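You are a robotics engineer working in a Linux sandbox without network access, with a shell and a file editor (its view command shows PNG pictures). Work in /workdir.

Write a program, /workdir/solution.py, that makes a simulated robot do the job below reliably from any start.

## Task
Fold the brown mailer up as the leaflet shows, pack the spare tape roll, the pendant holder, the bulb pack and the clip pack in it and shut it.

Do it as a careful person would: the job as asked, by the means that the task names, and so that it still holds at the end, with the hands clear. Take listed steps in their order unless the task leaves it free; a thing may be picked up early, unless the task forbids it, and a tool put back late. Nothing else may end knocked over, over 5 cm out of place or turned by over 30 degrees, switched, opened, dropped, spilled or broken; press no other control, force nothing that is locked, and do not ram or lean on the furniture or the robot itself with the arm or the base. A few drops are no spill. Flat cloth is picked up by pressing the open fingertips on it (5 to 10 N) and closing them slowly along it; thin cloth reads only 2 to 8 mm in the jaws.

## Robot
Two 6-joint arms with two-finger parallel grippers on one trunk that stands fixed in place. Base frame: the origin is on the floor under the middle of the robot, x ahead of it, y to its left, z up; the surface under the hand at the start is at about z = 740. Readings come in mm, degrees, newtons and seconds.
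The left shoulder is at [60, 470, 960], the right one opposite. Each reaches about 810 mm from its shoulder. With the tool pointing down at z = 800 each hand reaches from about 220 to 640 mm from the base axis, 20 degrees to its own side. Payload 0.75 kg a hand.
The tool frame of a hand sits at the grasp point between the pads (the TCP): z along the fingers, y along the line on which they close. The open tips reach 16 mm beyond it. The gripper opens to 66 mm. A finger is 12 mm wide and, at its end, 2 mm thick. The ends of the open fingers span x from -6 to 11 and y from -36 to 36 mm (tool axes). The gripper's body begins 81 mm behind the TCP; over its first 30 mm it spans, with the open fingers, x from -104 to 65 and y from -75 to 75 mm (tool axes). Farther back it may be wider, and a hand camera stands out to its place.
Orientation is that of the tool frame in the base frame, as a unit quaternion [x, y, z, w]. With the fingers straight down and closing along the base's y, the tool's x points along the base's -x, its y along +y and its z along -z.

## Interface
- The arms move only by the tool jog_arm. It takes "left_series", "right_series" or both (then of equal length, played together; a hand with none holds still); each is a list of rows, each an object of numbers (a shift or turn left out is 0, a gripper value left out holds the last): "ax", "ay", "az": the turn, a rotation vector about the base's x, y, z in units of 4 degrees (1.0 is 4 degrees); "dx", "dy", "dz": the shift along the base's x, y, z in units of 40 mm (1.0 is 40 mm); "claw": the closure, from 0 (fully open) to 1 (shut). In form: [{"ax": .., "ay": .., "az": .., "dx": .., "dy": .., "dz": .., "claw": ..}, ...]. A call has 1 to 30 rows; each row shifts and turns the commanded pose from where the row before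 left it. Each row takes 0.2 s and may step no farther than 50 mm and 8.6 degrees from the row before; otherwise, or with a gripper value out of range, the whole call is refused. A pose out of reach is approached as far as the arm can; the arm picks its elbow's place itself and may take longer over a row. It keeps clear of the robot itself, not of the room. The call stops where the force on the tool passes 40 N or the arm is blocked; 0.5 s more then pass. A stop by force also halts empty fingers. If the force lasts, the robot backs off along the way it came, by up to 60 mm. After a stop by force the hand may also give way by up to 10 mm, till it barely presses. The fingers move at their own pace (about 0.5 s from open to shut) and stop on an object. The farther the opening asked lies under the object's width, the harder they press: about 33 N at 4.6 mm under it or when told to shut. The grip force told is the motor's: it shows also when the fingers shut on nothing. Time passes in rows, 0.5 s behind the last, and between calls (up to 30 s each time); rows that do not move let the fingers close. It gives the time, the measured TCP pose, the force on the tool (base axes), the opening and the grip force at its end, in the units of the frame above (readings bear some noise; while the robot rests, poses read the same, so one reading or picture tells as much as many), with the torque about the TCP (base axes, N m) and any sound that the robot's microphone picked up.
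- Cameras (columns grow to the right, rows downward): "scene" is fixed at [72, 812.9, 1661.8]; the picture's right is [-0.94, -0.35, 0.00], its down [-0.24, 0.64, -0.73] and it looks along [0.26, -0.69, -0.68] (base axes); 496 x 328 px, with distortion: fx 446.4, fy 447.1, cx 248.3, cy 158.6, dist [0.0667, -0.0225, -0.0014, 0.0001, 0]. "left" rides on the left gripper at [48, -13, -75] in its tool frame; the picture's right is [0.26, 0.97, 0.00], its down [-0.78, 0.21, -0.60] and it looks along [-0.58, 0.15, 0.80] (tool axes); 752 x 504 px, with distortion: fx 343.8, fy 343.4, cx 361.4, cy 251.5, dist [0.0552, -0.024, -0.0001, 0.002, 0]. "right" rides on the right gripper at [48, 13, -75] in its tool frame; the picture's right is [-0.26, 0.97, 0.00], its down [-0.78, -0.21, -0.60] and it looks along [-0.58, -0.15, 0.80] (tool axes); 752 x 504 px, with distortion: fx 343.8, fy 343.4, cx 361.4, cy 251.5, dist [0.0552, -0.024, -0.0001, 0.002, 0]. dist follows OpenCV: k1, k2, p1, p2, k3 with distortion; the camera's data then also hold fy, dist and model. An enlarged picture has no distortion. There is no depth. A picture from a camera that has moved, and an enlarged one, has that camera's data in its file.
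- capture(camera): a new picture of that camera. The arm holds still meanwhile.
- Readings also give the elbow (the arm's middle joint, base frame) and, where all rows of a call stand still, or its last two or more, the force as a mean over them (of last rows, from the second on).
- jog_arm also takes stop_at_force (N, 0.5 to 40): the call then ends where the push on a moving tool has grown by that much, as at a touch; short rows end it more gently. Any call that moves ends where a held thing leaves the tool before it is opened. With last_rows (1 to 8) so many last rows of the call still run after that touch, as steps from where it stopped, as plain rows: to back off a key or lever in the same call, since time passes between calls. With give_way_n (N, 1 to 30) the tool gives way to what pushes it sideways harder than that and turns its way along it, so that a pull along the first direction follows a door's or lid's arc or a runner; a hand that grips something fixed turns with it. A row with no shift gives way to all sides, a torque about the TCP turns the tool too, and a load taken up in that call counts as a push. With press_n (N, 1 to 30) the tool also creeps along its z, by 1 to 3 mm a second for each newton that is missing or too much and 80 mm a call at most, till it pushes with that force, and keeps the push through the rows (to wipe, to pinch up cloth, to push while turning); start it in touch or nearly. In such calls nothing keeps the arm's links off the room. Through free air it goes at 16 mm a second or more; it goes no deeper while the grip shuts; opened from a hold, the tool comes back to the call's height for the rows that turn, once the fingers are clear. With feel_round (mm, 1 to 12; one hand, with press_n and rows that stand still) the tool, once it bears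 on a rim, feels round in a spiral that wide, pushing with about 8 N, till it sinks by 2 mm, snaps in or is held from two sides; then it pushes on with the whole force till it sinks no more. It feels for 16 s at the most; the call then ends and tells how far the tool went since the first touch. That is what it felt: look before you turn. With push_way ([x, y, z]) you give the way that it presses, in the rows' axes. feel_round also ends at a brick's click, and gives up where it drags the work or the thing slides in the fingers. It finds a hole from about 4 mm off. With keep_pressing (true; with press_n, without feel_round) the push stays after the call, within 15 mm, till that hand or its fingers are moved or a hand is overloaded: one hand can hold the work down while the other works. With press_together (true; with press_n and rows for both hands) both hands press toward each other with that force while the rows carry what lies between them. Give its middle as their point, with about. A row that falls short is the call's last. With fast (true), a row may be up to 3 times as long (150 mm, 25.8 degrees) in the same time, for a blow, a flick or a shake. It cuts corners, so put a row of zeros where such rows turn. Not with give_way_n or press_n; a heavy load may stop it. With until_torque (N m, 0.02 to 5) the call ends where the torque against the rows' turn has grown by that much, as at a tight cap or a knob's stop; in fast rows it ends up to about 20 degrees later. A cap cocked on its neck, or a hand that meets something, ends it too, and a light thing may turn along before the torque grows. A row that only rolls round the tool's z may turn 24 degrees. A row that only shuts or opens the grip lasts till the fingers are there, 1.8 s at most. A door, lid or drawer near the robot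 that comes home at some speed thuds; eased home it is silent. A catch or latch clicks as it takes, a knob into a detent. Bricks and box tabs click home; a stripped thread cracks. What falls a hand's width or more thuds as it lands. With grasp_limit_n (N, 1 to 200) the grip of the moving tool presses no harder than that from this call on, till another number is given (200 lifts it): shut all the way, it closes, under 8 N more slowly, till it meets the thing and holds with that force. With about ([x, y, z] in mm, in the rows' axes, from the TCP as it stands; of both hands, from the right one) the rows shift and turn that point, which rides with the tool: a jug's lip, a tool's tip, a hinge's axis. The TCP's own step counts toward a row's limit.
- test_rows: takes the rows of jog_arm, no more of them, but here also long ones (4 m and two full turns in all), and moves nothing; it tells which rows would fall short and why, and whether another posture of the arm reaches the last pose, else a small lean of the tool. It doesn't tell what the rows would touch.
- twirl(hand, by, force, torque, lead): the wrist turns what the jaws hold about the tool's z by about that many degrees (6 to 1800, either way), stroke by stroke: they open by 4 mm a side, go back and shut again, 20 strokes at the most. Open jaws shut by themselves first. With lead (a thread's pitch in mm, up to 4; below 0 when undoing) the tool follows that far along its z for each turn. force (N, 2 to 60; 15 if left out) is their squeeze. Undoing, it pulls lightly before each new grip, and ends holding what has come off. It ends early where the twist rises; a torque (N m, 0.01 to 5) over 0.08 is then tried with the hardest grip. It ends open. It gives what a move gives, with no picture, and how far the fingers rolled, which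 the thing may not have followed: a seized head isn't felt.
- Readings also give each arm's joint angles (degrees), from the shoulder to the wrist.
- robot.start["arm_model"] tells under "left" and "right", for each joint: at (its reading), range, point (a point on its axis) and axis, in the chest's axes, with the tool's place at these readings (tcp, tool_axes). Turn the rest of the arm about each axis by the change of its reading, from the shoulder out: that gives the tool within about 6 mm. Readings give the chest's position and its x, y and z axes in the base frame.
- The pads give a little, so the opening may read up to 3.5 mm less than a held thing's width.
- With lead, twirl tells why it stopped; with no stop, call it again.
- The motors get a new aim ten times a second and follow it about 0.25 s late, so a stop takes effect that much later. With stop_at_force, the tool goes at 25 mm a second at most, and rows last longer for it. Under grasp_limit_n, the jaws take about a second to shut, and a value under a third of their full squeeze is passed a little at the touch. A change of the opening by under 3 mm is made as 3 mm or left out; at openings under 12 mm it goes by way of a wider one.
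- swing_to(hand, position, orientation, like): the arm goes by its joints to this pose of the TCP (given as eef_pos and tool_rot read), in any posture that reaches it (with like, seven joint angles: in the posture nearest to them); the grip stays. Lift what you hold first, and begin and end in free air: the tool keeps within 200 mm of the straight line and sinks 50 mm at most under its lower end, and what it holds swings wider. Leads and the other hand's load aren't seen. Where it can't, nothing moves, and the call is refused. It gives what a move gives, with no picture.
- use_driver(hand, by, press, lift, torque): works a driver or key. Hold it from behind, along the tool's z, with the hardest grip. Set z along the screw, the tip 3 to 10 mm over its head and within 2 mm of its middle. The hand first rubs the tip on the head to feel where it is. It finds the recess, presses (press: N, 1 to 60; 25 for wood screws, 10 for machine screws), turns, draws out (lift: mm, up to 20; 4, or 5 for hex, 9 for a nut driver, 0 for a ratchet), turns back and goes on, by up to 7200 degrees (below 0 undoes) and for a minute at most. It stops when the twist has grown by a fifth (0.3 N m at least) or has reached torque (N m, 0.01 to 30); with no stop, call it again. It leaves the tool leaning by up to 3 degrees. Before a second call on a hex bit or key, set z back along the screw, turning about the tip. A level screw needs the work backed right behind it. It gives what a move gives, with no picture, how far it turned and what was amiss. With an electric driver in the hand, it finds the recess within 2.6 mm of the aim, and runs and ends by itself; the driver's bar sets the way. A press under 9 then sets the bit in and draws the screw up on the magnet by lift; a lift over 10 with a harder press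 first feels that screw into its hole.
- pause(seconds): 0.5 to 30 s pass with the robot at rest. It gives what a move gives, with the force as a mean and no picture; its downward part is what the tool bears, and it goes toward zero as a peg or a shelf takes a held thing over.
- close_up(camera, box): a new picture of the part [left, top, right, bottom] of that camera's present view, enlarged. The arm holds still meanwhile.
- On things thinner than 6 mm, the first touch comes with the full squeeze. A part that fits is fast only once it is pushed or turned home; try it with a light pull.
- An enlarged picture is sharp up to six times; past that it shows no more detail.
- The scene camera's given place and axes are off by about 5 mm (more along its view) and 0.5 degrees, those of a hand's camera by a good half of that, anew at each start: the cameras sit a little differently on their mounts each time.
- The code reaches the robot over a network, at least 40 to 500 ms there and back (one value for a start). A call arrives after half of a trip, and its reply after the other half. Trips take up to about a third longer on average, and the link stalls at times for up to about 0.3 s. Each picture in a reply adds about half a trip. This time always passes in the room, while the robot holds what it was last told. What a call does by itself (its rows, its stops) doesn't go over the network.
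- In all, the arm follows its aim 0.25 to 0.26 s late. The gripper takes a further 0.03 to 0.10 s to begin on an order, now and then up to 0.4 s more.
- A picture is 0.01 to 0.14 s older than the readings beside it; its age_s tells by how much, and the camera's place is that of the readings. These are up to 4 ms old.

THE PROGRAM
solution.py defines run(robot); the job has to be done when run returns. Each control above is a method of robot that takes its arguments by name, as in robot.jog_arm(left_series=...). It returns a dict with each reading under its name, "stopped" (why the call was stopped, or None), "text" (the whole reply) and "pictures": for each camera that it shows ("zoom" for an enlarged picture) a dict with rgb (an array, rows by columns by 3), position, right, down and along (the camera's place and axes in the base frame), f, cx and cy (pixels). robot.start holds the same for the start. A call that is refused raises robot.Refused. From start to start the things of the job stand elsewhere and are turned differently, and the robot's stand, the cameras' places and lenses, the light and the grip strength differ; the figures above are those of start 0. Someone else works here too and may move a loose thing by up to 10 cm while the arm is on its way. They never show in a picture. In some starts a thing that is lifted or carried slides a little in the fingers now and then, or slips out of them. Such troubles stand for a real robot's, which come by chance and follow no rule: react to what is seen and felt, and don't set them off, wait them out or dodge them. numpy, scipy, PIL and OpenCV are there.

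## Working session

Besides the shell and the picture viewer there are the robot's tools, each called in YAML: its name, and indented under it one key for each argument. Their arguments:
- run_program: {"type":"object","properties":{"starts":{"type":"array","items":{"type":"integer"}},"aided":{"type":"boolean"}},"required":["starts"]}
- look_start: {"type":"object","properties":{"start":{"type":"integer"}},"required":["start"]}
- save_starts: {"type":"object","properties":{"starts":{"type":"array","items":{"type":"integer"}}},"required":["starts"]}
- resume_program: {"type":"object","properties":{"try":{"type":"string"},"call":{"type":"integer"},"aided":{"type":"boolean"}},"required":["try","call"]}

Start 0 reads:
time_s: 0.0
left_eef_pos: [346.7, 72.9, 1031.8]
left_tool_rot: [0.001, 1.0, 0.006, -0.004]
left_force: [-1.0, 1.2, -1.2]
left_wrist_torque: [0.0, 0.02, 0.0]
left_opening: 65.9
left_grasp_force: 0.0
left_joint angles: [54.2, 28.4, 0.0, 54.8, 0.1, 97.8, 54.0]
left_elbow: [174.0, 311.9, 1195.9]
right_eef_pos: [318.3, -155.0, 1034.3]
right_tool_rot: [-0.001, 1.0, -0.005, -0.003]
right_force: [1.4, 0.5, -0.4]
right_wrist_torque: [-0.02, -0.01, 0.03]
right_opening: 65.9
right_grasp_force: 0.0
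right_joint angles: [50.7, 9.9, 0.0, 82.3, 0.0, 88.6, 50.5]
right_elbow: [130.1, -384.9, 1244.8]
chest position: [0.1, 0.0, 959.9]
chest axes: [[1.0, 0.0, 0.0], [0.0, 1.0, 0.0], [0.0, 0.0, 1.0]]
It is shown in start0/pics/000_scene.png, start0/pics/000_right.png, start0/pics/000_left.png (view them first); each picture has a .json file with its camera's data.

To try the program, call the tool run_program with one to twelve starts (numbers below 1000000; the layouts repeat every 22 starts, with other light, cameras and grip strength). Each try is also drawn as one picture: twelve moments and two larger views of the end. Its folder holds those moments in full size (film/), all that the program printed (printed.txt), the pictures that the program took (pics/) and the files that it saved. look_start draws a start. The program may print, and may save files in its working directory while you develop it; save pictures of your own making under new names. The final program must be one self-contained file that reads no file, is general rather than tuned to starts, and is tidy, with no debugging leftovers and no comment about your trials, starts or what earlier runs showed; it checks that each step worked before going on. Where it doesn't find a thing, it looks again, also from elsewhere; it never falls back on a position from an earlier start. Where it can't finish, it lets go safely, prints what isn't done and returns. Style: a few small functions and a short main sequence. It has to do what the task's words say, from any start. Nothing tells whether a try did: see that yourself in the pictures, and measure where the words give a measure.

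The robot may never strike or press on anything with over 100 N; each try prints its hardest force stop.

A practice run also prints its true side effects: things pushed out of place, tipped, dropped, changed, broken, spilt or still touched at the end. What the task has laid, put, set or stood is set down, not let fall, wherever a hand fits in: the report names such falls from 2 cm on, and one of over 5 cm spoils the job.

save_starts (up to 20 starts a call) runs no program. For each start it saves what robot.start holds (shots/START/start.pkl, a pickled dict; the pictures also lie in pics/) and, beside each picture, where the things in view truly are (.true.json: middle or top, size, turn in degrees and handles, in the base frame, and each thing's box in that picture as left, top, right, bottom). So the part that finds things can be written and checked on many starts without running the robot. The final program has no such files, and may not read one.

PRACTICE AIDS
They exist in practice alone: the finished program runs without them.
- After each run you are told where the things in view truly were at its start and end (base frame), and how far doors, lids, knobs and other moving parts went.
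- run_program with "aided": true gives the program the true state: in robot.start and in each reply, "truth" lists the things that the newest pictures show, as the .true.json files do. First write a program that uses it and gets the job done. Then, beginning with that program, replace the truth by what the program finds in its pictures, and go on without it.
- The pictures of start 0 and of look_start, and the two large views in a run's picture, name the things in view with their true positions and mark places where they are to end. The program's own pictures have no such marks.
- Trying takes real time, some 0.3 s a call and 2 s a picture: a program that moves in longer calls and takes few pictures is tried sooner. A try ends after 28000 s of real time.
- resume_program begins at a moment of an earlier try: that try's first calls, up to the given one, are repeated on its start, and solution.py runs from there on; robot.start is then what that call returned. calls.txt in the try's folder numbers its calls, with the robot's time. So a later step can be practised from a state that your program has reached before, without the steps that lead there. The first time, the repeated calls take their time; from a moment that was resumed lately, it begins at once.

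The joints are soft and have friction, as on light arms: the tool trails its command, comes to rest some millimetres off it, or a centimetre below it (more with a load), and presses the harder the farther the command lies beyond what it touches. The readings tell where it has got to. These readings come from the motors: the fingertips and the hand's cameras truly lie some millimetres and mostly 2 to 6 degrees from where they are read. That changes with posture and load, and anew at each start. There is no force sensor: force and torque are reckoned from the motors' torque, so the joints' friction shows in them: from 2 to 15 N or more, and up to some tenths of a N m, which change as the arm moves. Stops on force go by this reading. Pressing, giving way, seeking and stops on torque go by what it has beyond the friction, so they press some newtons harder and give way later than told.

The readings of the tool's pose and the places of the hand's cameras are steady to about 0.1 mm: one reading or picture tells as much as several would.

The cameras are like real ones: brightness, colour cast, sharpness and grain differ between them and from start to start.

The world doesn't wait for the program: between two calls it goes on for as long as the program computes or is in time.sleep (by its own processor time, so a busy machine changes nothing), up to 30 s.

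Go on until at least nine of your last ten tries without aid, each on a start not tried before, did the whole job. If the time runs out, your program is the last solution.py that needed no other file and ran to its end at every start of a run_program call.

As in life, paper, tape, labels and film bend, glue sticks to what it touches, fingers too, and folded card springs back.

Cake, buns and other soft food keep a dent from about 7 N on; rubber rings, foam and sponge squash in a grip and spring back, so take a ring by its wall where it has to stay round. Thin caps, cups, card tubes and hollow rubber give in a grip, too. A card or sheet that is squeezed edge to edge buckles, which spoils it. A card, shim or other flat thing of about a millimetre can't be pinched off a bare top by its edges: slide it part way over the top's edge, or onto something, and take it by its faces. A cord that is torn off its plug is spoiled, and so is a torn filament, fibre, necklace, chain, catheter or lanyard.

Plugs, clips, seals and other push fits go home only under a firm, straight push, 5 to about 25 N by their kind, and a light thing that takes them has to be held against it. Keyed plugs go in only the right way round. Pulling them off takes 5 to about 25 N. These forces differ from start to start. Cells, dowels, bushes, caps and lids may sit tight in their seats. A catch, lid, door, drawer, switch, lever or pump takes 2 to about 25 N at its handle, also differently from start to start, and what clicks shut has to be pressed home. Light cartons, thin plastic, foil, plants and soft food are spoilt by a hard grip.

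```bash
cd /workdir; ls -laR . | head -50; cat start0/pics/*.json; nproc; free -g; python3 -c "import numpy, scipy, cv2, PIL; print(numpy.__version__, scipy.__version__, cv2.__version__, PIL.__version__)"
```

```text
.:
total 16
drwxr-xr-x  4 agent agent 4096 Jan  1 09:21 .
drwxr-xr-x 22 root  root  4096 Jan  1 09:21 ..
drwxr-xr-x  2 agent agent 4096 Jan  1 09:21 pics
drwxr-xr-x  3 agent agent 4096 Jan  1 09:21 start0

./pics:
total 8
drwxr-xr-x 2 agent agent 4096 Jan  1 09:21 .
drwxr-xr-x 4 agent agent 4096 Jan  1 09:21 ..

./start0:
total 12
drwxr-xr-x 3 agent agent 4096 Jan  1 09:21 .
drwxr-xr-x 4 agent agent 4096 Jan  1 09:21 ..
drwxr-xr-x 2 agent agent 4096 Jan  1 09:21 pics

./start0/pics:
total 1316
drwxr-xr-x 2 agent agent   4096 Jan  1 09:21 .
drwxr-xr-x 3 agent agent   4096 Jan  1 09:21 ..
-rw-r--r-- 1 agent agent    270 Jan  1  1970 000_left.json
-rw-r--r-- 1 agent agent 556227 Jan  1  1970 000_left.png
-rw-r--r-- 1 agent agent    275 Jan  1  1970 000_right.json
-rw-r--r-- 1 agent agent 524633 Jan  1  1970 000_right.png
-rw-r--r-- 1 agent agent    274 Jan  1  1970 000_scene.json
-rw-r--r-- 1 agent agent 239109 Jan  1  1970 000_scene.png
{"position": [299.4, 59.3, 1107.3], "right": [-0.2537, 0.9671, 0.016], "down": [0.7822, 0.1955, 0.5916], "along": [0.569, 0.1626, -0.8061], "f": 343.8, "cx": 361.4, "cy": 251.5, "fy": 343.4, "dist": [0.0552, -0.024, -0.0001, 0.002, 0], "model": "radial", "age_s": 0.044}{"position": [269.6, -141.9, 1108.8], "right": [0.2557, 0.9667, -0.011], "down": [0.7806, -0.1998, 0.5923], "along": [0.5704, -0.1601, -0.8056], "f": 343.8, "cx": 361.4, "cy": 251.5, "fy": 343.4, "dist": [0.0552, -0.024, -0.0001, 0.002, 0], "model": "radial", "age_s": 0.023}{"position": [72.0, 812.9, 1661.8], "right": [-0.9378, -0.3472, 0.0], "down": [-0.2355, 0.6362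, -0.7347], "along": [0.2551, -0.689, -0.6784], "f": 446.4, "cx": 248.3, "cy": 158.6, "fy": 447.1, "dist": [0.0667, -0.0225, -0.0014, 0.0001, 0], "model": "radial", "age_s": 0.112}2
               total        used        free      shared  buff/cache   available
Mem:               3           0           3           0           0           3
Swap:              0           0           0
2.3.5 1.16.1 4.12.0 12.3.0
```

View /workdir/start0/pics/000_scene.png

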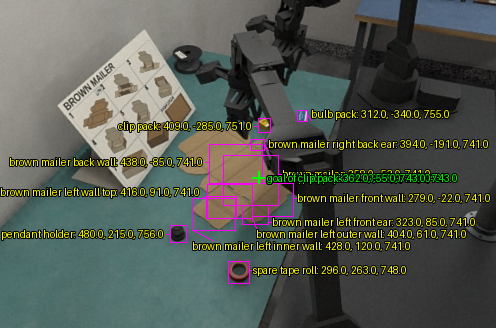

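View /workdir/start0/pics/000_left.png

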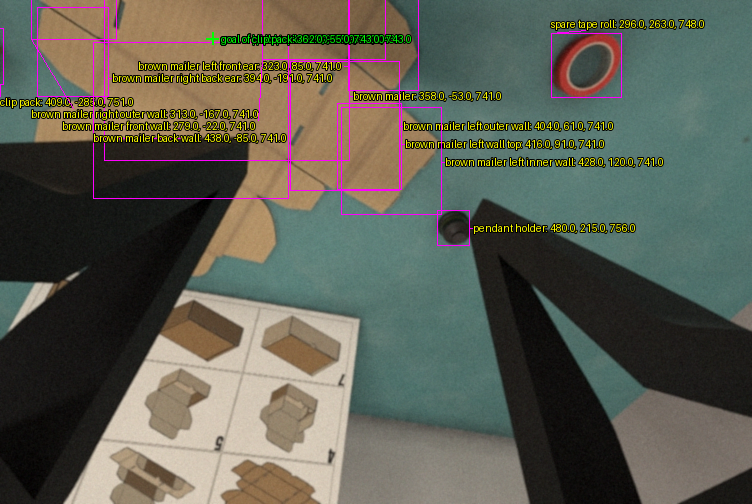

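View /workdir/start0/pics/000_right.png

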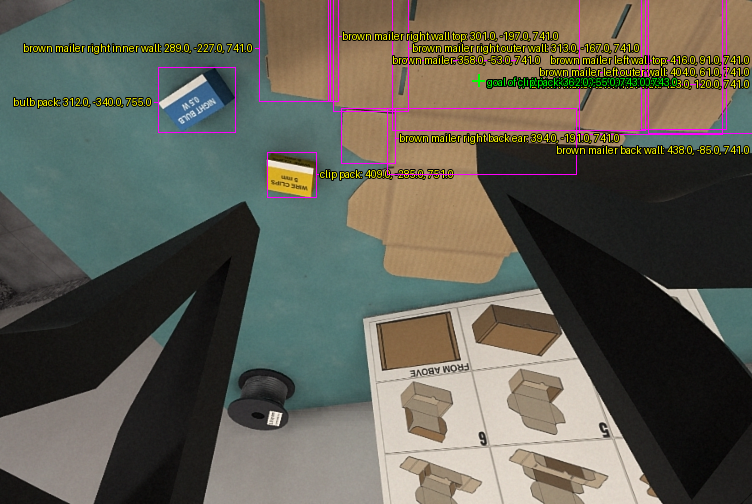

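save_starts:
  starts: [0,1,2,3,4,5,6,7,8,9,10,11,12,13,14,15,16,17,18,19]

```text
shots/0: start.pkl, pics/000_scene.true.json, pics/000_right.true.json, pics/000_left.true.json
shots/1: start.pkl, pics/000_scene.true.json, pics/000_right.true.json, pics/000_left.true.json
shots/2: start.pkl, pics/000_scene.true.json, pics/000_right.true.json, pics/000_left.true.json
shots/3: start.pkl, pics/000_scene.true.json, pics/000_right.true.json, pics/000_left.true.json
shots/4: start.pkl, pics/000_scene.true.json, pics/000_right.true.json, pics/000_left.true.json
shots/5: start.pkl, pics/000_scene.true.json, pics/000_right.true.json, pics/000_left.true.json
shots/6: start.pkl, pics/000_scene.true.json, pics/000_right.true.json, pics/000_left.true.json
shots/7: start.pkl, pics/000_scene.true.json, pics/000_right.true.json, pics/000_left.true.json
shots/8: start.pkl, pics/000_scene.true.json, pics/000_right.true.json, pics/000_left.true.json
shots/9: start.pkl, pics/000_scene.true.json, pics/000_right.true.json, pics/000_left.true.json
shots/10: start.pkl, pics/000_scene.true.json, pics/000_right.true.json, pics/000_left.true.json
shots/11: start.pkl, pics/000_scene.true.json, pics/000_right.true.json, pics/000_left.true.json
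shots/12: start.pkl, pics/000_scene.true.json, pics/000_right.true.json, pics/000_left.true.json
shots/13: start.pkl, pics/000_scene.true.json, pics/000_right.true.json, pics/000_left.true.json
shots/14: start.pkl, pics/000_scene.true.json, pics/000_right.true.json, pics/000_left.true.json
shots/15: start.pkl, pics/000_scene.true.json, pics/000_right.true.json, pics/000_left.true.json
shots/16: start.pkl, pics/000_scene.true.json, pics/000_right.true.json, pics/000_left.true.json
shots/17: start.pkl, pics/000_scene.true.json, pics/000_right.true.json, pics/000_left.true.json
shots/18: start.pkl, pics/000_scene.true.json, pics/000_right.true.json, pics/000_left.true.json
shots/19: start.pkl, pics/000_scene.true.json, pics/000_right.true.json, pics/000_left.true.json
```

save_starts:
  starts: [20,21]

```text
shots/20: start.pkl, pics/000_scene.true.json, pics/000_right.true.json, pics/000_left.true.json
shots/21: start.pkl, pics/000_scene.true.json, pics/000_right.true.json, pics/000_left.true.json
```

```bash
cd /workdir; ls shots/0 shots/0/pics; python3 -c "
import json,pickle
for c in ['scene','left','right']:
    d=json.load(open(f'shots/0/pics/000_{c}.true.json'))
    print(c, type(d))
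    if isinstance(d,dict):
        for k,v in d.items(): print(k,v)
    else:
        for v in d: print(v)
s=pickle.load(open('shots/0/start.pkl','rb'))
for k,v in s.items():
    if k!='pictures': print(k,v)
print({k:{kk:(vv if kk!='rgb' else vv.shape) for kk,vv in v.items()} for k,v in s['pictures'].items()})
"
```

```text
shots/0:
pics
start.pkl

shots/0/pics:
000_left.json
000_left.png
000_left.true.json
000_right.json
000_right.png
000_right.true.json
000_scene.json
000_scene.png
000_scene.true.json
scene <class 'dict'>
time_s 0.0
things [{'name': 'brown mailer', 'centre': [358.0, -53.0, 741.0], 'size': [186.0, 113.0, 3.0], 'yaw': -112.0, 'tilt': 0, 'foot_top_z': [740.0, 743.0], 'box': [223, 155, 278, 205]}, {'name': 'spare tape roll', 'centre': [296.0, 263.0, 748.0], 'size': [49.0, 49.0, 17.0], 'yaw': 49.0, 'tilt': 0, 'foot_top_z': [740.0, 757.0], 'box': [228, 261, 249, 283]}, {'name': 'brown mailer inside', 'top': [362.0, -55.0, 743.0], 'size': [142.0, 86.0], 'yaw': -112.0}, {'name': 'pendant holder', 'centre': [480.0, 215.0, 756.0], 'size': [38.0, 38.0, 32.0], 'yaw': -91.0, 'tilt': 0, 'foot_top_z': [740.0, 772.0], 'box': [170, 225, 186, 242]}, {'name': 'bulb pack', 'centre': [312.0, -340.0, 755.0], 'size': [56.0, 30.0, 30.0], 'yaw': -80.0, 'tilt': 0, 'foot_top_z': [740.0, 770.0], 'box': [297, 110, 307, 121]}, {'name': 'clip pack', 'centre': [409.0, -285.0, 751.0], 'size': [50.0, 36.0, 22.0], 'yaw': -117.0, 'tilt': 0, 'foot_top_z': [740.0, 762.0], 'box': [258, 118, 270, 132]}, {'name': 'brown mailer left front ear', 'centre': [323.0, 85.0, 741.0], 'handles': [[334.0, 101.0, 741.0]], 'moves': 'turns', 'axis': [0.93, -0.37, 0.0], 'pivot': [312.0, 62.0, 741.0], 'now': -0.0, 'shut_open': [90.0, 0.0], 'box': [242, 205, 268, 224]}, {'name': 'brown mailer right outer wall',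 'centre': [313.0, -167.0, 741.0], 'moves': 'turns', 'axis': [-0.93, 0.37, 0.0], 'pivot': [324.0, -140.0, 741.0], 'now': -0.0, 'shut_open': [90.0, 0.0]}, {'name': 'brown mailer right wall top', 'centre': [301.0, -197.0, 741.0], 'moves': 'turns', 'axis': [-0.93, 0.37, 0.0], 'pivot': [302.0, -194.0, 741.0], 'now': 0.0, 'shut_open': [90.0, 0.0]}, {'name': 'brown mailer left outer wall', 'centre': [404.0, 61.0, 741.0], 'moves': 'turns', 'axis': [0.93, -0.37, 0.0], 'pivot': [393.0, 33.0, 741.0], 'now': -0.0, 'shut_open': [90.0, 0.0], 'box': [207, 184, 252, 218]}, {'name': 'brown mailer left wall top', 'centre': [416.0, 91.0, 741.0], 'moves': 'turns', 'axis': [0.93, -0.37, 0.0], 'pivot': [414.0, 87.0, 741.0], 'now': 0.0, 'shut_open': [90.0, 0.0], 'box': [206, 196, 236, 218]}, {'name': 'brown mailer right inner wall', 'centre': [289.0, -227.0, 741.0], 'handles': [[281.0, -246.0, 741.0]], 'moves': 'turns', 'axis': [-0.93, 0.37, 0.0], 'pivot': [299.0, -200.0, 741.0], 'now': 0.0, 'shut_open': [90.0, 0.0]}, {'name': 'brown mailer right back ear', 'centre': [394.0, -191.0, 741.0], 'handles': [[383.0, -208.0, 741.0]], 'moves': 'turns', 'axis': [-0.93, 0.37, 0.0], 'pivot': [405.0, -169.0, 741.0], 'now': 0.0, 'shut_open': [90.0, 0.0], 'box': [251, 139, 264, 150]}, {'name': 'brown mailer left inner wall', 'centre': [428.0, 120.0, 741.0], 'handles': [[435.0, 139.0, 741.0]], 'moves': 'turns', 'axis': [0.93, -0.37, 0.0], 'pivot': [417.0, 94.0, 741.0], 'now': 0.0, 'shut_open': [90.0, 0.0], 'box': [192, 198, 235, 230]}, {'name': 'brown mailer front wall', 'centre': [279.0, -22.0, 741.0], 'moves': 'turns', 'axis': [0.37, 0.93, 0.0], 'pivot': [306.0, -32.0, 741.0], 'now': 0.0, 'shut_open': [90.0, 0.0], 'box': [252, 183, 293, 216]}, {'name': 'brown mailer back wall', 'centre': [438.0, -85.0, 741.0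], 'moves': 'turns', 'axis': [-0.37, -0.93, 0.0], 'pivot': [411.0, -74.0, 741.0], 'now': -0.0, 'shut_open': [90.0, 0.0], 'box': [209, 144, 262, 183]}]
left <class 'dict'>
time_s 0.0
things [{'name': 'brown mailer', 'centre': [358.0, -53.0, 741.0], 'size': [186.0, 113.0, 3.0], 'yaw': -112.0, 'tilt': 0, 'foot_top_z': [740.0, 743.0], 'box': [104, -10, 349, 160]}, {'name': 'spare tape roll', 'centre': [296.0, 263.0, 748.0], 'size': [49.0, 49.0, 17.0], 'yaw': 49.0, 'tilt': 0, 'foot_top_z': [740.0, 757.0], 'box': [551, 33, 621, 97]}, {'name': 'brown mailer inside', 'top': [362.0, -55.0, 743.0], 'size': [142.0, 86.0], 'yaw': -112.0}, {'name': 'pendant holder', 'centre': [480.0, 215.0, 756.0], 'size': [38.0, 38.0, 32.0], 'yaw': -91.0, 'tilt': 0, 'foot_top_z': [740.0, 772.0], 'box': [437, 210, 469, 245]}, {'name': 'bulb pack', 'centre': [312.0, -340.0, 755.0], 'size': [56.0, 30.0, 30.0], 'yaw': -80.0, 'tilt': 0, 'foot_top_z': [740.0, 770.0]}, {'name': 'clip pack', 'centre': [409.0, -285.0, 751.0], 'size': [50.0, 36.0, 22.0], 'yaw': -117.0, 'tilt': 0, 'foot_top_z': [740.0, 762.0], 'box': [-28, 28, 3, 84]}, {'name': 'brown mailer left front ear', 'centre': [323.0, 85.0, 741.0], 'handles': [[334.0, 101.0, 741.0]], 'moves': 'turns', 'axis': [0.93, -0.37, 0.0], 'pivot': [312.0, 62.0, 741.0], 'now': -0.0, 'shut_open': [90.0, 0.0], 'box': [348, -4, 418, 90]}, {'name': 'brown mailer right outer wall', 'centre': [313.0, -167.0, 741.0], 'moves': 'turns', 'axis': [-0.93, 0.37, 0.0], 'pivot': [324.0, -140.0, 741.0], 'now': -0.0, 'shut_open': [90.0, 0.0], 'box': [31, -10, 116, 39]}, {'name': 'brown mailer right wall top', 'centre': [301.0, -197.0, 741.0], 'moves': 'turns', 'axis': [-0.93, 0.37, 0.0], 'pivot': [302.0, -194.0, 741.0], 'now': 0.0, 'shut_open': [90.0, 0.0]}, {'name': 'brown mailer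 left outer wall', 'centre': [404.0, 61.0, 741.0], 'moves': 'turns', 'axis': [0.93, -0.37, 0.0], 'pivot': [393.0, 33.0, 741.0], 'now': -0.0, 'shut_open': [90.0, 0.0], 'box': [290, 61, 399, 190]}, {'name': 'brown mailer left wall top', 'centre': [416.0, 91.0, 741.0], 'moves': 'turns', 'axis': [0.93, -0.37, 0.0], 'pivot': [414.0, 87.0, 741.0], 'now': 0.0, 'shut_open': [90.0, 0.0], 'box': [337, 103, 401, 189]}, {'name': 'brown mailer right inner wall', 'centre': [289.0, -227.0, 741.0], 'handles': [[281.0, -246.0, 741.0]], 'moves': 'turns', 'axis': [-0.93, 0.37, 0.0], 'pivot': [299.0, -200.0, 741.0], 'now': 0.0, 'shut_open': [90.0, 0.0]}, {'name': 'brown mailer right back ear', 'centre': [394.0, -191.0, 741.0], 'handles': [[383.0, -208.0, 741.0]], 'moves': 'turns', 'axis': [-0.93, 0.37, 0.0], 'pivot': [405.0, -169.0, 741.0], 'now': 0.0, 'shut_open': [90.0, 0.0], 'box': [37, 7, 108, 96]}, {'name': 'brown mailer left inner wall', 'centre': [428.0, 120.0, 741.0], 'handles': [[435.0, 139.0, 741.0]], 'moves': 'turns', 'axis': [0.93, -0.37, 0.0], 'pivot': [417.0, 94.0, 741.0], 'now': 0.0, 'shut_open': [90.0, 0.0], 'box': [341, 107, 441, 214]}, {'name': 'brown mailer front wall', 'centre': [279.0, -22.0, 741.0], 'moves': 'turns', 'axis': [0.37, 0.93, 0.0], 'pivot': [306.0, -32.0, 741.0], 'now': 0.0, 'shut_open': [90.0, 0.0], 'box': [262, -9, 385, 59]}, {'name': 'brown mailer back wall', 'centre': [438.0, -85.0, 741.0], 'moves': 'turns', 'axis': [-0.37, -0.93, 0.0], 'pivot': [411.0, -74.0, 741.0], 'now': -0.0, 'shut_open': [90.0, 0.0], 'box': [93, 42, 288, 198]}]
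right <class 'dict'>
time_s 0.0
things [{'name': 'brown mailer', 'centre': [358.0, -53.0, 741.0], 'size': [186.0, 113.0, 3.0], 'yaw': -112.0, 'tilt': 0, 'foot_top_z': [740.0, 743.0], 'box': [392, -12, 645, 130]}, {'name': 'spare tape roll', 'centre': [296.0, 263.0, 748.0], 'size': [49.0, 49.0, 17.0], 'yaw': 49.0, 'tilt': 0, 'foot_top_z': [740.0, 757.0]}, {'name': 'brown mailer inside', 'top': [362.0, -55.0, 743.0], 'size': [142.0, 86.0], 'yaw': -112.0}, {'name': 'pendant holder', 'centre': [480.0, 215.0, 756.0], 'size': [38.0, 38.0, 32.0], 'yaw': -91.0, 'tilt': 0, 'foot_top_z': [740.0, 772.0]}, {'name': 'bulb pack', 'centre': [312.0, -340.0, 755.0], 'size': [56.0, 30.0, 30.0], 'yaw': -80.0, 'tilt': 0, 'foot_top_z': [740.0, 770.0], 'box': [158, 67, 235, 132]}, {'name': 'clip pack', 'centre': [409.0, -285.0, 751.0], 'size': [50.0, 36.0, 22.0], 'yaw': -117.0, 'tilt': 0, 'foot_top_z': [740.0, 762.0], 'box': [267, 152, 316, 197]}, {'name': 'brown mailer left front ear', 'centre': [323.0, 85.0, 741.0], 'handles': [[334.0, 101.0, 741.0]], 'moves': 'turns', 'axis': [0.93, -0.37, 0.0], 'pivot': [312.0, 62.0, 741.0], 'now': -0.0, 'shut_open': [90.0, 0.0]}, {'name': 'brown mailer right outer wall', 'centre': [313.0, -167.0, 741.0], 'moves': 'turns', 'axis': [-0.93, 0.37, 0.0], 'pivot': [324.0, -140.0, 741.0], 'now': -0.0, 'shut_open': [90.0, 0.0], 'box': [333, -9, 408, 111]}, {'name': 'brown mailer right wall top', 'centre': [301.0, -197.0, 741.0], 'moves': 'turns', 'axis': [-0.93, 0.37, 0.0], 'pivot': [302.0, -194.0, 741.0], 'now': 0.0, 'shut_open': [90.0, 0.0], 'box': [328, -9, 338, 101]}, {'name': 'brown mailer left outer wall', 'centre': [404.0, 61.0, 741.0], 'moves': 'turns', 'axis': [0.93, -0.37, 0.0], 'pivot': [393.0, 33.0, 741.0], 'now': -0.0, 'shut_open': [90.0, 0.0], 'box':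 [579, -11, 722, 134]}, {'name': 'brown mailer left wall top', 'centre': [416.0, 91.0, 741.0], 'moves': 'turns', 'axis': [0.93, -0.37, 0.0], 'pivot': [414.0, 87.0, 741.0], 'now': 0.0, 'shut_open': [90.0, 0.0], 'box': [641, -6, 726, 129]}, {'name': 'brown mailer right inner wall', 'centre': [289.0, -227.0, 741.0], 'handles': [[281.0, -246.0, 741.0]], 'moves': 'turns', 'axis': [-0.93, 0.37, 0.0], 'pivot': [299.0, -200.0, 741.0], 'now': 0.0, 'shut_open': [90.0, 0.0], 'box': [259, -9, 330, 101]}, {'name': 'brown mailer right back ear', 'centre': [394.0, -191.0, 741.0], 'handles': [[383.0, -208.0, 741.0]], 'moves': 'turns', 'axis': [-0.93, 0.37, 0.0], 'pivot': [405.0, -169.0, 741.0], 'now': 0.0, 'shut_open': [90.0, 0.0], 'box': [341, 108, 395, 163]}, {'name': 'brown mailer left inner wall', 'centre': [428.0, 120.0, 741.0], 'handles': [[435.0, 139.0, 741.0]], 'moves': 'turns', 'axis': [0.93, -0.37, 0.0], 'pivot': [417.0, 94.0, 741.0], 'now': 0.0, 'shut_open': [90.0, 0.0], 'box': [648, -5, 756, 133]}, {'name': 'brown mailer front wall', 'centre': [279.0, -22.0, 741.0], 'moves': 'turns', 'axis': [0.37, 0.93, 0.0], 'pivot': [306.0, -32.0, 741.0], 'now': 0.0, 'shut_open': [90.0, 0.0]}, {'name': 'brown mailer back wall', 'centre': [438.0, -85.0, 741.0], 'moves': 'turns', 'axis': [-0.37, -0.93, 0.0], 'pivot': [411.0, -74.0, 741.0], 'now': -0.0, 'shut_open': [90.0, 0.0], 'box': [387, 108, 576, 174]}]
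stopped None
text time_s: 0.0
left_eef_pos: [346.7, 72.9, 1031.8]
left_tool_rot: [0.001, 1.0, 0.006, -0.004]
left_force: [-1.0, 1.2, -1.2]
left_wrist_torque: [0.0, 0.02, 0.0]
left_opening: 65.9
left_grasp_force: 0.0
left_joint angles: [54.2, 28.4, 0.0, 54.8, 0.1, 97.8, 54.0]
left_elbow: [174.0, 311.9, 1195.9]
right_eef_pos: [318.3, -155.0, 1034.3]
right_tool_rot: [-0.001, 1.0, -0.005, -0.003]
right_force: [1.4, 0.5, -0.4]
right_wrist_torque: [-0.02, -0.01, 0.03]
right_opening: 65.9
right_grasp_force: 0.0
right_joint angles: [50.7, 9.9, 0.0, 82.3, 0.0, 88.6, 50.5]
right_elbow: [130.1, -384.9, 1244.8]
chest position: [0.1, 0.0, 959.9]
chest axes: [[1.0, 0.0, 0.0], [0.0, 1.0, 0.0], [0.0, 0.0, 1.0]]
time_s 0.0
left_eef_pos [346.7, 72.9, 1031.8]
left_tool_rot [0.001, 1.0, 0.006, -0.004]
left_force [-1.0, 1.2, -1.2]
left_wrist_torque [0.0, 0.02, 0.0]
left_opening 65.9
left_grasp_force 0.0
left_joint angles [54.2, 28.4, 0.0, 54.8, 0.1, 97.8, 54.0]
left_elbow [174.0, 311.9, 1195.9]
right_eef_pos [318.3, -155.0, 1034.3]
right_tool_rot [-0.001, 1.0, -0.005, -0.003]
right_force [1.4, 0.5, -0.4]
right_wrist_torque [-0.02, -0.01, 0.03]
right_opening 65.9
right_grasp_force 0.0
right_joint angles [50.7, 9.9, 0.0, 82.3, 0.0, 88.6, 50.5]
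right_elbow [130.1, -384.9, 1244.8]
chest position [0.1, 0.0, 959.9]
chest axes [[1.0, 0.0, 0.0], [0.0, 1.0, 0.0], [0.0, 0.0, 1.0]]
arm_model {'left': {'at': [54.16, 28.38, 0.0, 54.78, 0.05, 97.78, 54.05], 'range': [[-175.0, 175.0], [-104.0, 70.0], [0.0, 0.0], [2.0, 178.0], [-175.0, 175.0], [-105.0, 126.0], [-175.0, 175.0]], 'point': [[60.0, 470.0, -48.1], [60.0, 470.0, 0.0], [60.0, 470.0, 0.0], [174.2, 311.9, 235.6], [290.4, 151.0, 259.5], [348.6, 70.5, 271.4], [347.5, 71.8, 166.6]], 'axis': [[0.0, 0.0, -1.0], [0.8107, 0.5855, 0.0], [0.0, 0.0, 0.0], [0.8107, 0.5855, 0.0], [-0.5813, 0.8049, -0.1191], [0.8107, 0.5854, -0.0009], [0.0103, -0.0127, 0.9999]], 'slides': [False, False, False, False, False, False, False], 'tcp': [346.6, 73.0, 71.7], 'tool_axes': [[-1.0, 0.0013, 0.0095], [0.0014, 0.9999, 0.0127], [-0.0095, 0.0127, -0.9999]]}, 'right': {'at': [50.66, 9.87, 0.0, 82.31, 0.0, 88.58, 50.54], 'range': [[-175.0, 175.0], [-104.0, 70.0], [0.0, 0.0], [2.0, 178.0], [-175.0, 175.0], [-105.0, 126.0], [-175.0, 175.0]], 'point': [[60.0, -470.0, -48.0], [60.0, -470.0, 0.0], [60.0, -470.0, 0.0], [129.8, -384.8, 285.4], [256.5, -230.3, 277.7], [319.8, -153.0, 273.9], [318.9, -154.1, 169.2]], 'axis': [[0.0, 0.0, 1.0], [-0.7734, 0.6339, 0.0], [0.0, 0.0, 0.0], [-0.7734, 0.6339, 0.0], [0.6334, 0.7729, -0.0381], [-0.7735, 0.6339, 0.0], [-0.0084, -0.0103, -0.9999]], 'slides': [False, False, False, False, False, False, False], 'tcp': [318.2, -155.0, 74.2], 'tool_axes': [[-1.0, -0.0013, 0.0076], [-0.0014, 0.9999, -0.0103], [-0.0076, -0.0103, -0.9999]]}}
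{'scene': {'position': array([  72. ,  812.9, 1661.8]), 'right': array([-0.9378, -0.3472,  0.    ]), 'down': array([-0.2355,  0.6362, -0.7347]), 'along': array([ 0.2551, -0.689 , -0.6784]), 'f': 446.4, 'cx': 248.3, 'cy': 158.6, 'fy': 447.1, 'dist': array([ 0.0667, -0.0225, -0.0014,  0.0001,  0.    ]), 'model': 'radial', 'age_s': 0.112, 'rgb': (328, 496, 3)}, 'right': {'position': array([ 269.6, -141.9, 1108.8]), 'right': array([ 0.2557,  0.9667, -0.011 ]), 'down': array([ 0.7806, -0.1998,  0.5923]), 'along': array([ 0.5704, -0.1601, -0.8056]), 'f': 343.8, 'cx': 361.4, 'cy': 251.5, 'fy': 343.4, 'dist': array([ 0.0552, -0.024 , -0.0001,  0.002 ,  0.    ]), 'model': 'radial', 'age_s': 0.023, 'rgb': (504, 752, 3)}, 'left': {'position': array([ 299.4,   59.3, 1107.3]), 'right': array([-0.2537,  0.9671,  0.016 ]), 'down': array([0.7822, 0.1955, 0.5916]), 'along': array([ 0.569 ,  0.1626, -0.8061]), 'f': 343.8, 'cx': 361.4, 'cy': 251.5, 'fy': 343.4, 'dist': array([ 0.0552, -0.024 , -0.0001,  0.002 ,  0.    ]), 'model': 'radial', 'age_s': 0.044, 'rgb': (504, 752, 3)}}
```

```bash
cd /workdir; mkdir -p dev v; cat > dev/mont.py <<'EOF'
import sys, cv2, numpy as np
def montage(files, cols, scale=1.0, labels=None):
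    ims=[cv2.imread(f) if isinstance(f,str) else f for f in files]
    h=max(i.shape[0] for i in ims); w=max(i.shape[1] for i in ims)
    rows=(len(ims)+cols-1)//cols
    out=np.zeros((rows*h,cols*w,3),np.uint8)
    for k,i in enumerate(ims):
        i=i.copy()
        if labels: cv2.putText(i,str(labels[k]),(5,25),0,0.8,(0,255,255),2)
        out[k//cols*h:k//cols*h+i.shape[0],k%cols*w:k%cols*w+i.shape[1]]=i
    if scale!=1: out=cv2.resize(out,None,fx=scale,fy=scale,interpolation=cv2.INTER_AREA if scale<1 else cv2.INTER_CUBIC)
    return out
EOF
python3 -c "
import sys; sys.path.insert(0,'dev')
from mont import *
cv2.imwrite('v/a.png',montage([f'shots/{i}/pics/000_scene.png' for i in range(12)],3,1,list(range(12))))
cv2.imwrite('v/b.png',montage([f'shots/{i}/pics/000_scene.png' for i in range(12,22)],3,1,list(range(12,22))))
"
python3 -c "
import json,pickle
for i in range(22):
    T={}
    for c in ['scene','left','right']:
        for t in json.load(open(f'/workdir/shots/{i}/pics/000_{c}.true.json'))['things']: T[t['name']]=t
    s=pickle.load(open(f'/workdir/shots/{i}/start.pkl','rb'))
    print(i, s['left_eef_pos'], s['right_eef_pos'], s['pictures']['scene']['position'], s['chest position'])
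    for n,t in T.items():
        if 'size' in t: print('   ',n,t.get('centre',t.get('top')),t['size'],t['yaw'])
"
```

```text
0 [346.7, 72.9, 1031.8] [318.3, -155.0, 1034.3] [  72.   812.9 1661.8] [0.1, 0.0, 959.9]
    brown mailer [358.0, -53.0, 741.0] [186.0, 113.0, 3.0] -112.0
    spare tape roll [296.0, 263.0, 748.0] [49.0, 49.0, 17.0] 49.0
    brown mailer inside [362.0, -55.0, 743.0] [142.0, 86.0] -112.0
    pendant holder [480.0, 215.0, 756.0] [38.0, 38.0, 32.0] -91.0
    bulb pack [312.0, -340.0, 755.0] [56.0, 30.0, 30.0] -80.0
    clip pack [409.0, -285.0, 751.0] [50.0, 36.0, 22.0] -117.0
1 [380.7, 172.6, 998.5] [312.4, -167.6, 1057.7] [-101.5 1130.  1922.3] [-0.0, 0.0, 960.0]
    brown mailer [351.0, 22.0, 741.0] [186.0, 113.0, 3.0] -91.0
    spare tape roll [274.0, 319.0, 748.0] [49.0, 49.0, 17.0] 29.0
    brown mailer inside [355.0, 22.0, 743.0] [142.0, 86.0] -91.0
    pendant holder [469.0, 210.0, 756.0] [38.0, 38.0, 32.0] -87.0
    bulb pack [334.0, -284.0, 755.0] [56.0, 30.0, 30.0] -98.0
    clip pack [497.0, -294.0, 751.0] [50.0, 36.0, 22.0] -97.0
2 [332.5, 122.5, 1009.3] [380.4, -172.9, 970.4] [  12.4  688.6 1747.3] [-0.1, 0.1, 959.9]
    brown mailer [385.0, -14.0, 741.0] [186.0, 113.0, 3.0] -120.0
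    spare tape roll [342.0, 218.0, 748.0] [49.0, 49.0, 17.0] 58.0
    brown mailer inside [389.0, -16.0, 743.0] [142.0, 86.0] -120.0
    pendant holder [467.0, 252.0, 756.0] [38.0, 38.0, 32.0] -96.0
    bulb pack [346.0, -307.0, 755.0] [56.0, 30.0, 30.0] -50.0
    clip pack [467.0, -321.0, 751.0] [50.0, 36.0, 22.0] -92.0
3 [344.7, 81.5, 1004.2] [380.7, -172.6, 989.3] [ 126.2  649.3 1396.3] [-0.1, 0.1, 960.0]
    brown mailer [339.0, -46.0, 741.0] [186.0, 113.0, 3.0] -110.0
    spare tape roll [300.0, 248.0, 748.0] [49.0, 49.0, 17.0] 7.0
    brown mailer inside [343.0, -47.0, 743.0] [142.0, 86.0] -110.0
    pendant holder [429.0, 298.0, 756.0] [38.0, 38.0, 32.0] -126.0
    bulb pack [290.0, -326.0, 755.0] [56.0, 30.0, 30.0] -65.0
    clip pack [435.0, -323.0, 751.0] [50.0, 36.0, 22.0] -53.0
4 [351.9, 39.3, 1012.6] [420.1, -408.6, 1064.8] [  77.1 -734.3 1347.5] [-0.0, -0.0, 960.0]
    brown mailer [377.0, -142.0, 741.0] [186.0, 113.0, 3.0] -85.0
    spare tape roll [355.0, 234.0, 748.0] [49.0, 49.0, 17.0] 52.0
    brown mailer inside [381.0, -141.0, 743.0] [142.0, 86.0] -85.0
    pendant holder [450.0, 220.0, 756.0] [38.0, 38.0, 32.0] -118.0
    bulb pack [259.0, -378.0, 755.0] [56.0, 30.0, 30.0] -94.0
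    clip pack [486.0, -414.0, 751.0] [50.0, 36.0, 22.0] -62.0
5 [328.7, 132.9, 1020.3] [352.4, -224.4, 1053.9] [ 267.6 -749.7 1428.9] [-0.0, -0.1, 960.1]
    brown mailer [331.0, -2.0, 741.0] [186.0, 113.0, 3.0] -116.0
    spare tape roll [445.0, 275.0, 748.0] [49.0, 49.0, 17.0] 79.0
    brown mailer inside [335.0, -4.0, 743.0] [142.0, 86.0] -116.0
    pendant holder [525.0, 221.0, 756.0] [38.0, 38.0, 32.0] -121.0
    bulb pack [325.0, -324.0, 755.0] [56.0, 30.0, 30.0] -93.0
    clip pack [391.0, -355.0, 751.0] [50.0, 36.0, 22.0] -75.0
6 [335.3, 112.9, 1029.0] [383.4, -165.2, 974.0] [ 346.8 -713.8 1356.3] [0.0, -0.1, 959.9]
    brown mailer [333.0, -27.0, 741.0] [186.0, 113.0, 3.0] -75.0
    spare tape roll [299.0, 341.0, 748.0] [49.0, 49.0, 17.0] 41.0
    brown mailer inside [337.0, -26.0, 743.0] [142.0, 86.0] -75.0
    pendant holder [492.0, 252.0, 756.0] [38.0, 38.0, 32.0] -58.0
    bulb pack [277.0, -307.0, 755.0] [56.0, 30.0, 30.0] -54.0
    clip pack [507.0, -306.0, 751.0] [50.0, 36.0, 22.0] -88.0
7 [268.3, 110.1, 1073.2] [367.9, -198.7, 981.3] [ 314.9  631.9 1531.4] [0.0, 0.1, 960.1]
    brown mailer [347.0, -49.0, 741.0] [186.0, 113.0, 3.0] -111.0
    spare tape roll [432.0, 273.0, 748.0] [49.0, 49.0, 17.0] 16.0
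    brown mailer inside [351.0, -50.0, 743.0] [142.0, 86.0] -111.0
    pendant holder [310.0, 228.0, 756.0] [38.0, 38.0, 32.0] -81.0
    bulb pack [345.0, -287.0, 755.0] [56.0, 30.0, 30.0] -111.0
    clip pack [419.0, -302.0, 751.0] [50.0, 36.0, 22.0] -86.0
8 [387.5, 157.4, 985.0] [324.0, -141.5, 998.2] [ 193.4 -568.6 1490.7] [-0.1, 0.1, 960.1]
    brown mailer [358.0, -41.0, 741.0] [186.0, 113.0, 3.0] -124.0
    spare tape roll [303.0, 340.0, 748.0] [49.0, 49.0, 17.0] 47.0
    brown mailer inside [361.0, -43.0, 743.0] [142.0, 86.0] -124.0
    pendant holder [512.0, 288.0, 756.0] [38.0, 38.0, 32.0] -108.0
    bulb pack [329.0, -311.0, 755.0] [56.0, 30.0, 30.0] -111.0
    clip pack [406.0, -312.0, 751.0] [50.0, 36.0, 22.0] -90.0
9 [332.5, 120.3, 989.7] [375.0, -184.4, 977.0] [ 264.7  694.  1399.2] [-0.1, -0.1, 960.1]
    brown mailer [353.0, -7.0, 741.0] [186.0, 113.0, 3.0] -67.0
    spare tape roll [281.0, 275.0, 748.0] [49.0, 49.0, 17.0] 51.0
    brown mailer inside [357.0, -5.0, 743.0] [142.0, 86.0] -67.0
    pendant holder [553.0, 310.0, 756.0] [38.0, 38.0, 32.0] -114.0
    bulb pack [392.0, -300.0, 755.0] [56.0, 30.0, 30.0] -95.0
    clip pack [468.0, -333.0, 751.0] [50.0, 36.0, 22.0] -51.0
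10 [326.0, 138.7, 1002.6] [325.4, -139.5, 1024.0] [ 238.5  674.9 1335.9] [0.0, -0.1, 960.0]
    brown mailer [369.0, -35.0, 741.0] [186.0, 113.0, 3.0] -116.0
    spare tape roll [446.0, 261.0, 748.0] [49.0, 49.0, 17.0] 64.0
    brown mailer inside [373.0, -37.0, 743.0] [142.0, 86.0] -116.0
    pendant holder [536.0, 221.0, 756.0] [38.0, 38.0, 32.0] -60.0
    bulb pack [261.0, -312.0, 755.0] [56.0, 30.0, 30.0] -85.0
    clip pack [404.0, -287.0, 751.0] [50.0, 36.0, 22.0] -84.0
11 [368.2, 199.2, 1035.5] [371.1, -192.0, 979.1] [ -96.7 -820.8 2174.2] [-0.1, -0.1, 959.9]
    brown mailer [341.0, 20.0, 741.0] [186.0, 113.0, 3.0] -68.0
    spare tape roll [438.0, 314.0, 748.0] [49.0, 49.0, 17.0] 45.0
    brown mailer inside [345.0, 22.0, 743.0] [142.0, 86.0] -68.0
    pendant holder [567.0, 281.0, 756.0] [38.0, 38.0, 32.0] -67.0
    bulb pack [416.0, -295.0, 755.0] [56.0, 30.0, 30.0] -118.0
    clip pack [532.0, -299.0, 751.0] [50.0, 36.0, 22.0] -57.0
12 [375.7, 184.1, 992.9] [381.1, -172.6, 970.8] [ 283.7  624.9 1492.1] [-0.0, -0.1, 960.1]
    brown mailer [327.0, -6.0, 741.0] [186.0, 113.0, 3.0] -95.0
    spare tape roll [378.0, 311.0, 748.0] [49.0, 49.0, 17.0] 45.0
    brown mailer inside [331.0, -7.0, 743.0] [142.0, 86.0] -95.0
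    pendant holder [467.0, 268.0, 756.0] [38.0, 38.0, 32.0] -91.0
    bulb pack [318.0, -304.0, 755.0] [56.0, 30.0, 30.0] -64.0
    clip pack [446.0, -303.0, 751.0] [50.0, 36.0, 22.0] -118.0
13 [266.1, 116.6, 1073.2] [335.4, -113.7, 1007.1] [ 343.2 -641.7 1446.5] [-0.0, -0.1, 960.0]
    brown mailer [342.0, -2.0, 741.0] [186.0, 113.0, 3.0] -79.0
    spare tape roll [335.0, 346.0, 748.0] [49.0, 49.0, 17.0] 62.0
    brown mailer inside [346.0, -1.0, 743.0] [142.0, 86.0] -79.0
    pendant holder [542.0, 233.0, 756.0] [38.0, 38.0, 32.0] -69.0
    bulb pack [413.0, -310.0, 755.0] [56.0, 30.0, 30.0] -80.0
    clip pack [509.0, -315.0, 751.0] [50.0, 36.0, 22.0] -84.0
14 [362.4, 209.6, 1035.2] [330.3, -126.9, 1054.2] [ 252.9  645.2 1440.5] [0.1, -0.0, 960.1]
    brown mailer [333.0, 39.0, 741.0] [186.0, 113.0, 3.0] -89.0
    spare tape roll [296.0, 328.0, 748.0] [49.0, 49.0, 17.0] 11.0
    brown mailer inside [337.0, 40.0, 743.0] [142.0, 86.0] -89.0
    pendant holder [520.0, 266.0, 756.0] [38.0, 38.0, 32.0] -108.0
    bulb pack [322.0, -309.0, 755.0] [56.0, 30.0, 30.0] -49.0
    clip pack [491.0, -306.0, 751.0] [50.0, 36.0, 22.0] -85.0
15 [332.5, 120.5, 1021.4] [324.5, -141.4, 1019.6] [ 178.9 -714.3 1316.1] [0.1, -0.2, 959.9]
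    brown mailer [334.0, 21.0, 741.0] [186.0, 113.0, 3.0] -119.0
    spare tape roll [385.0, 315.0, 748.0] [49.0, 49.0, 17.0] 34.0
    brown mailer inside [338.0, 19.0, 743.0] [142.0, 86.0] -119.0
    pendant holder [506.0, 210.0, 756.0] [38.0, 38.0, 32.0] -51.0
    bulb pack [425.0, -323.0, 755.0] [56.0, 30.0, 30.0] -89.0
    clip pack [545.0, -309.0, 751.0] [50.0, 36.0, 22.0] -58.0
16 [336.0, 113.3, 1035.9] [368.5, -197.5, 1035.1] [-403.  -872.4 2017.8] [0.1, 0.2, 960.0]
    brown mailer [319.0, -15.0, 741.0] [186.0, 113.0, 3.0] -98.0
    spare tape roll [346.0, 342.0, 748.0] [49.0, 49.0, 17.0] 30.0
    brown mailer inside [323.0, -15.0, 743.0] [142.0, 86.0] -98.0
    pendant holder [573.0, 224.0, 756.0] [38.0, 38.0, 32.0] -89.0
    bulb pack [390.0, -317.0, 755.0] [56.0, 30.0, 30.0] -78.0
    clip pack [510.0, -336.0, 751.0] [50.0, 36.0, 22.0] -76.0
17 [329.0, 129.8, 1035.8] [395.2, -258.9, 986.3] [ 156.7 -711.1 1351.5] [-0.1, 0.1, 960.1]
    brown mailer [361.0, -25.0, 741.0] [186.0, 113.0, 3.0] -112.0
    spare tape roll [409.0, 278.0, 748.0] [49.0, 49.0, 17.0] 56.0
    brown mailer inside [365.0, -26.0, 743.0] [142.0, 86.0] -112.0
    pendant holder [330.0, 219.0, 756.0] [38.0, 38.0, 32.0] -53.0
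    bulb pack [260.0, -316.0, 755.0] [56.0, 30.0, 30.0] -103.0
    clip pack [400.0, -300.0, 751.0] [50.0, 36.0, 22.0] -119.0
18 [379.9, 175.3, 1002.3] [337.4, -106.2, 986.6] [ 153.1  668.4 1448.8] [-0.0, 0.1, 960.0]
    brown mailer [337.0, 35.0, 741.0] [186.0, 113.0, 3.0] -96.0
    spare tape roll [367.0, 341.0, 748.0] [49.0, 49.0, 17.0] 29.0
    brown mailer inside [341.0, 34.0, 743.0] [142.0, 86.0] -96.0
    pendant holder [451.0, 358.0, 756.0] [38.0, 38.0, 32.0] -108.0
    bulb pack [269.0, -301.0, 755.0] [56.0, 30.0, 30.0] -60.0
    clip pack [449.0, -279.0, 751.0] [50.0, 36.0, 22.0] -89.0
19 [395.0, 136.5, 970.7] [336.4, -110.3, 1043.0] [-327.3 -814.2 2105.7] [-0.1, 0.1, 960.0]
    brown mailer [333.0, 6.0, 741.0] [186.0, 113.0, 3.0] -78.0
    spare tape roll [432.0, 309.0, 748.0] [49.0, 49.0, 17.0] 24.0
    brown mailer inside [337.0, 7.0, 743.0] [142.0, 86.0] -78.0
    pendant holder [518.0, 300.0, 756.0] [38.0, 38.0, 32.0] -75.0
    bulb pack [303.0, -324.0, 755.0] [56.0, 30.0, 30.0] -99.0
    clip pack [563.0, -303.0, 751.0] [50.0, 36.0, 22.0] -97.0
20 [335.7, 114.3, 1035.5] [314.8, -161.3, 1050.4] [ 303.3  589.9 1473.8] [-0.2, 0.0, 960.1]
    brown mailer [371.0, -36.0, 741.0] [186.0, 113.0, 3.0] -119.0
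    spare tape roll [277.0, 285.0, 748.0] [49.0, 49.0, 17.0] 49.0
    brown mailer inside [375.0, -38.0, 743.0] [142.0, 86.0] -119.0
    pendant holder [448.0, 248.0, 756.0] [38.0, 38.0, 32.0] -121.0
    bulb pack [397.0, -319.0, 755.0] [56.0, 30.0, 30.0] -50.0
    clip pack [539.0, -288.0, 751.0] [50.0, 36.0, 22.0] -47.0
21 [315.2, 162.9, 1045.8] [317.1, -158.4, 1045.4] [ 188.8  698.1 1331.5] [-0.1, -0.0, 960.0]
    brown mailer [332.0, 23.0, 741.0] [186.0, 113.0, 3.0] -88.0
    spare tape roll [372.0, 321.0, 748.0] [49.0, 49.0, 17.0] 73.0
    brown mailer inside [336.0, 23.0, 743.0] [142.0, 86.0] -88.0
    pendant holder [460.0, 289.0, 756.0] [38.0, 38.0, 32.0] -75.0
    bulb pack [328.0, -321.0, 755.0] [56.0, 30.0, 30.0] -71.0
    clip pack [422.0, -297.0, 751.0] [50.0, 36.0, 22.0] -90.0
```

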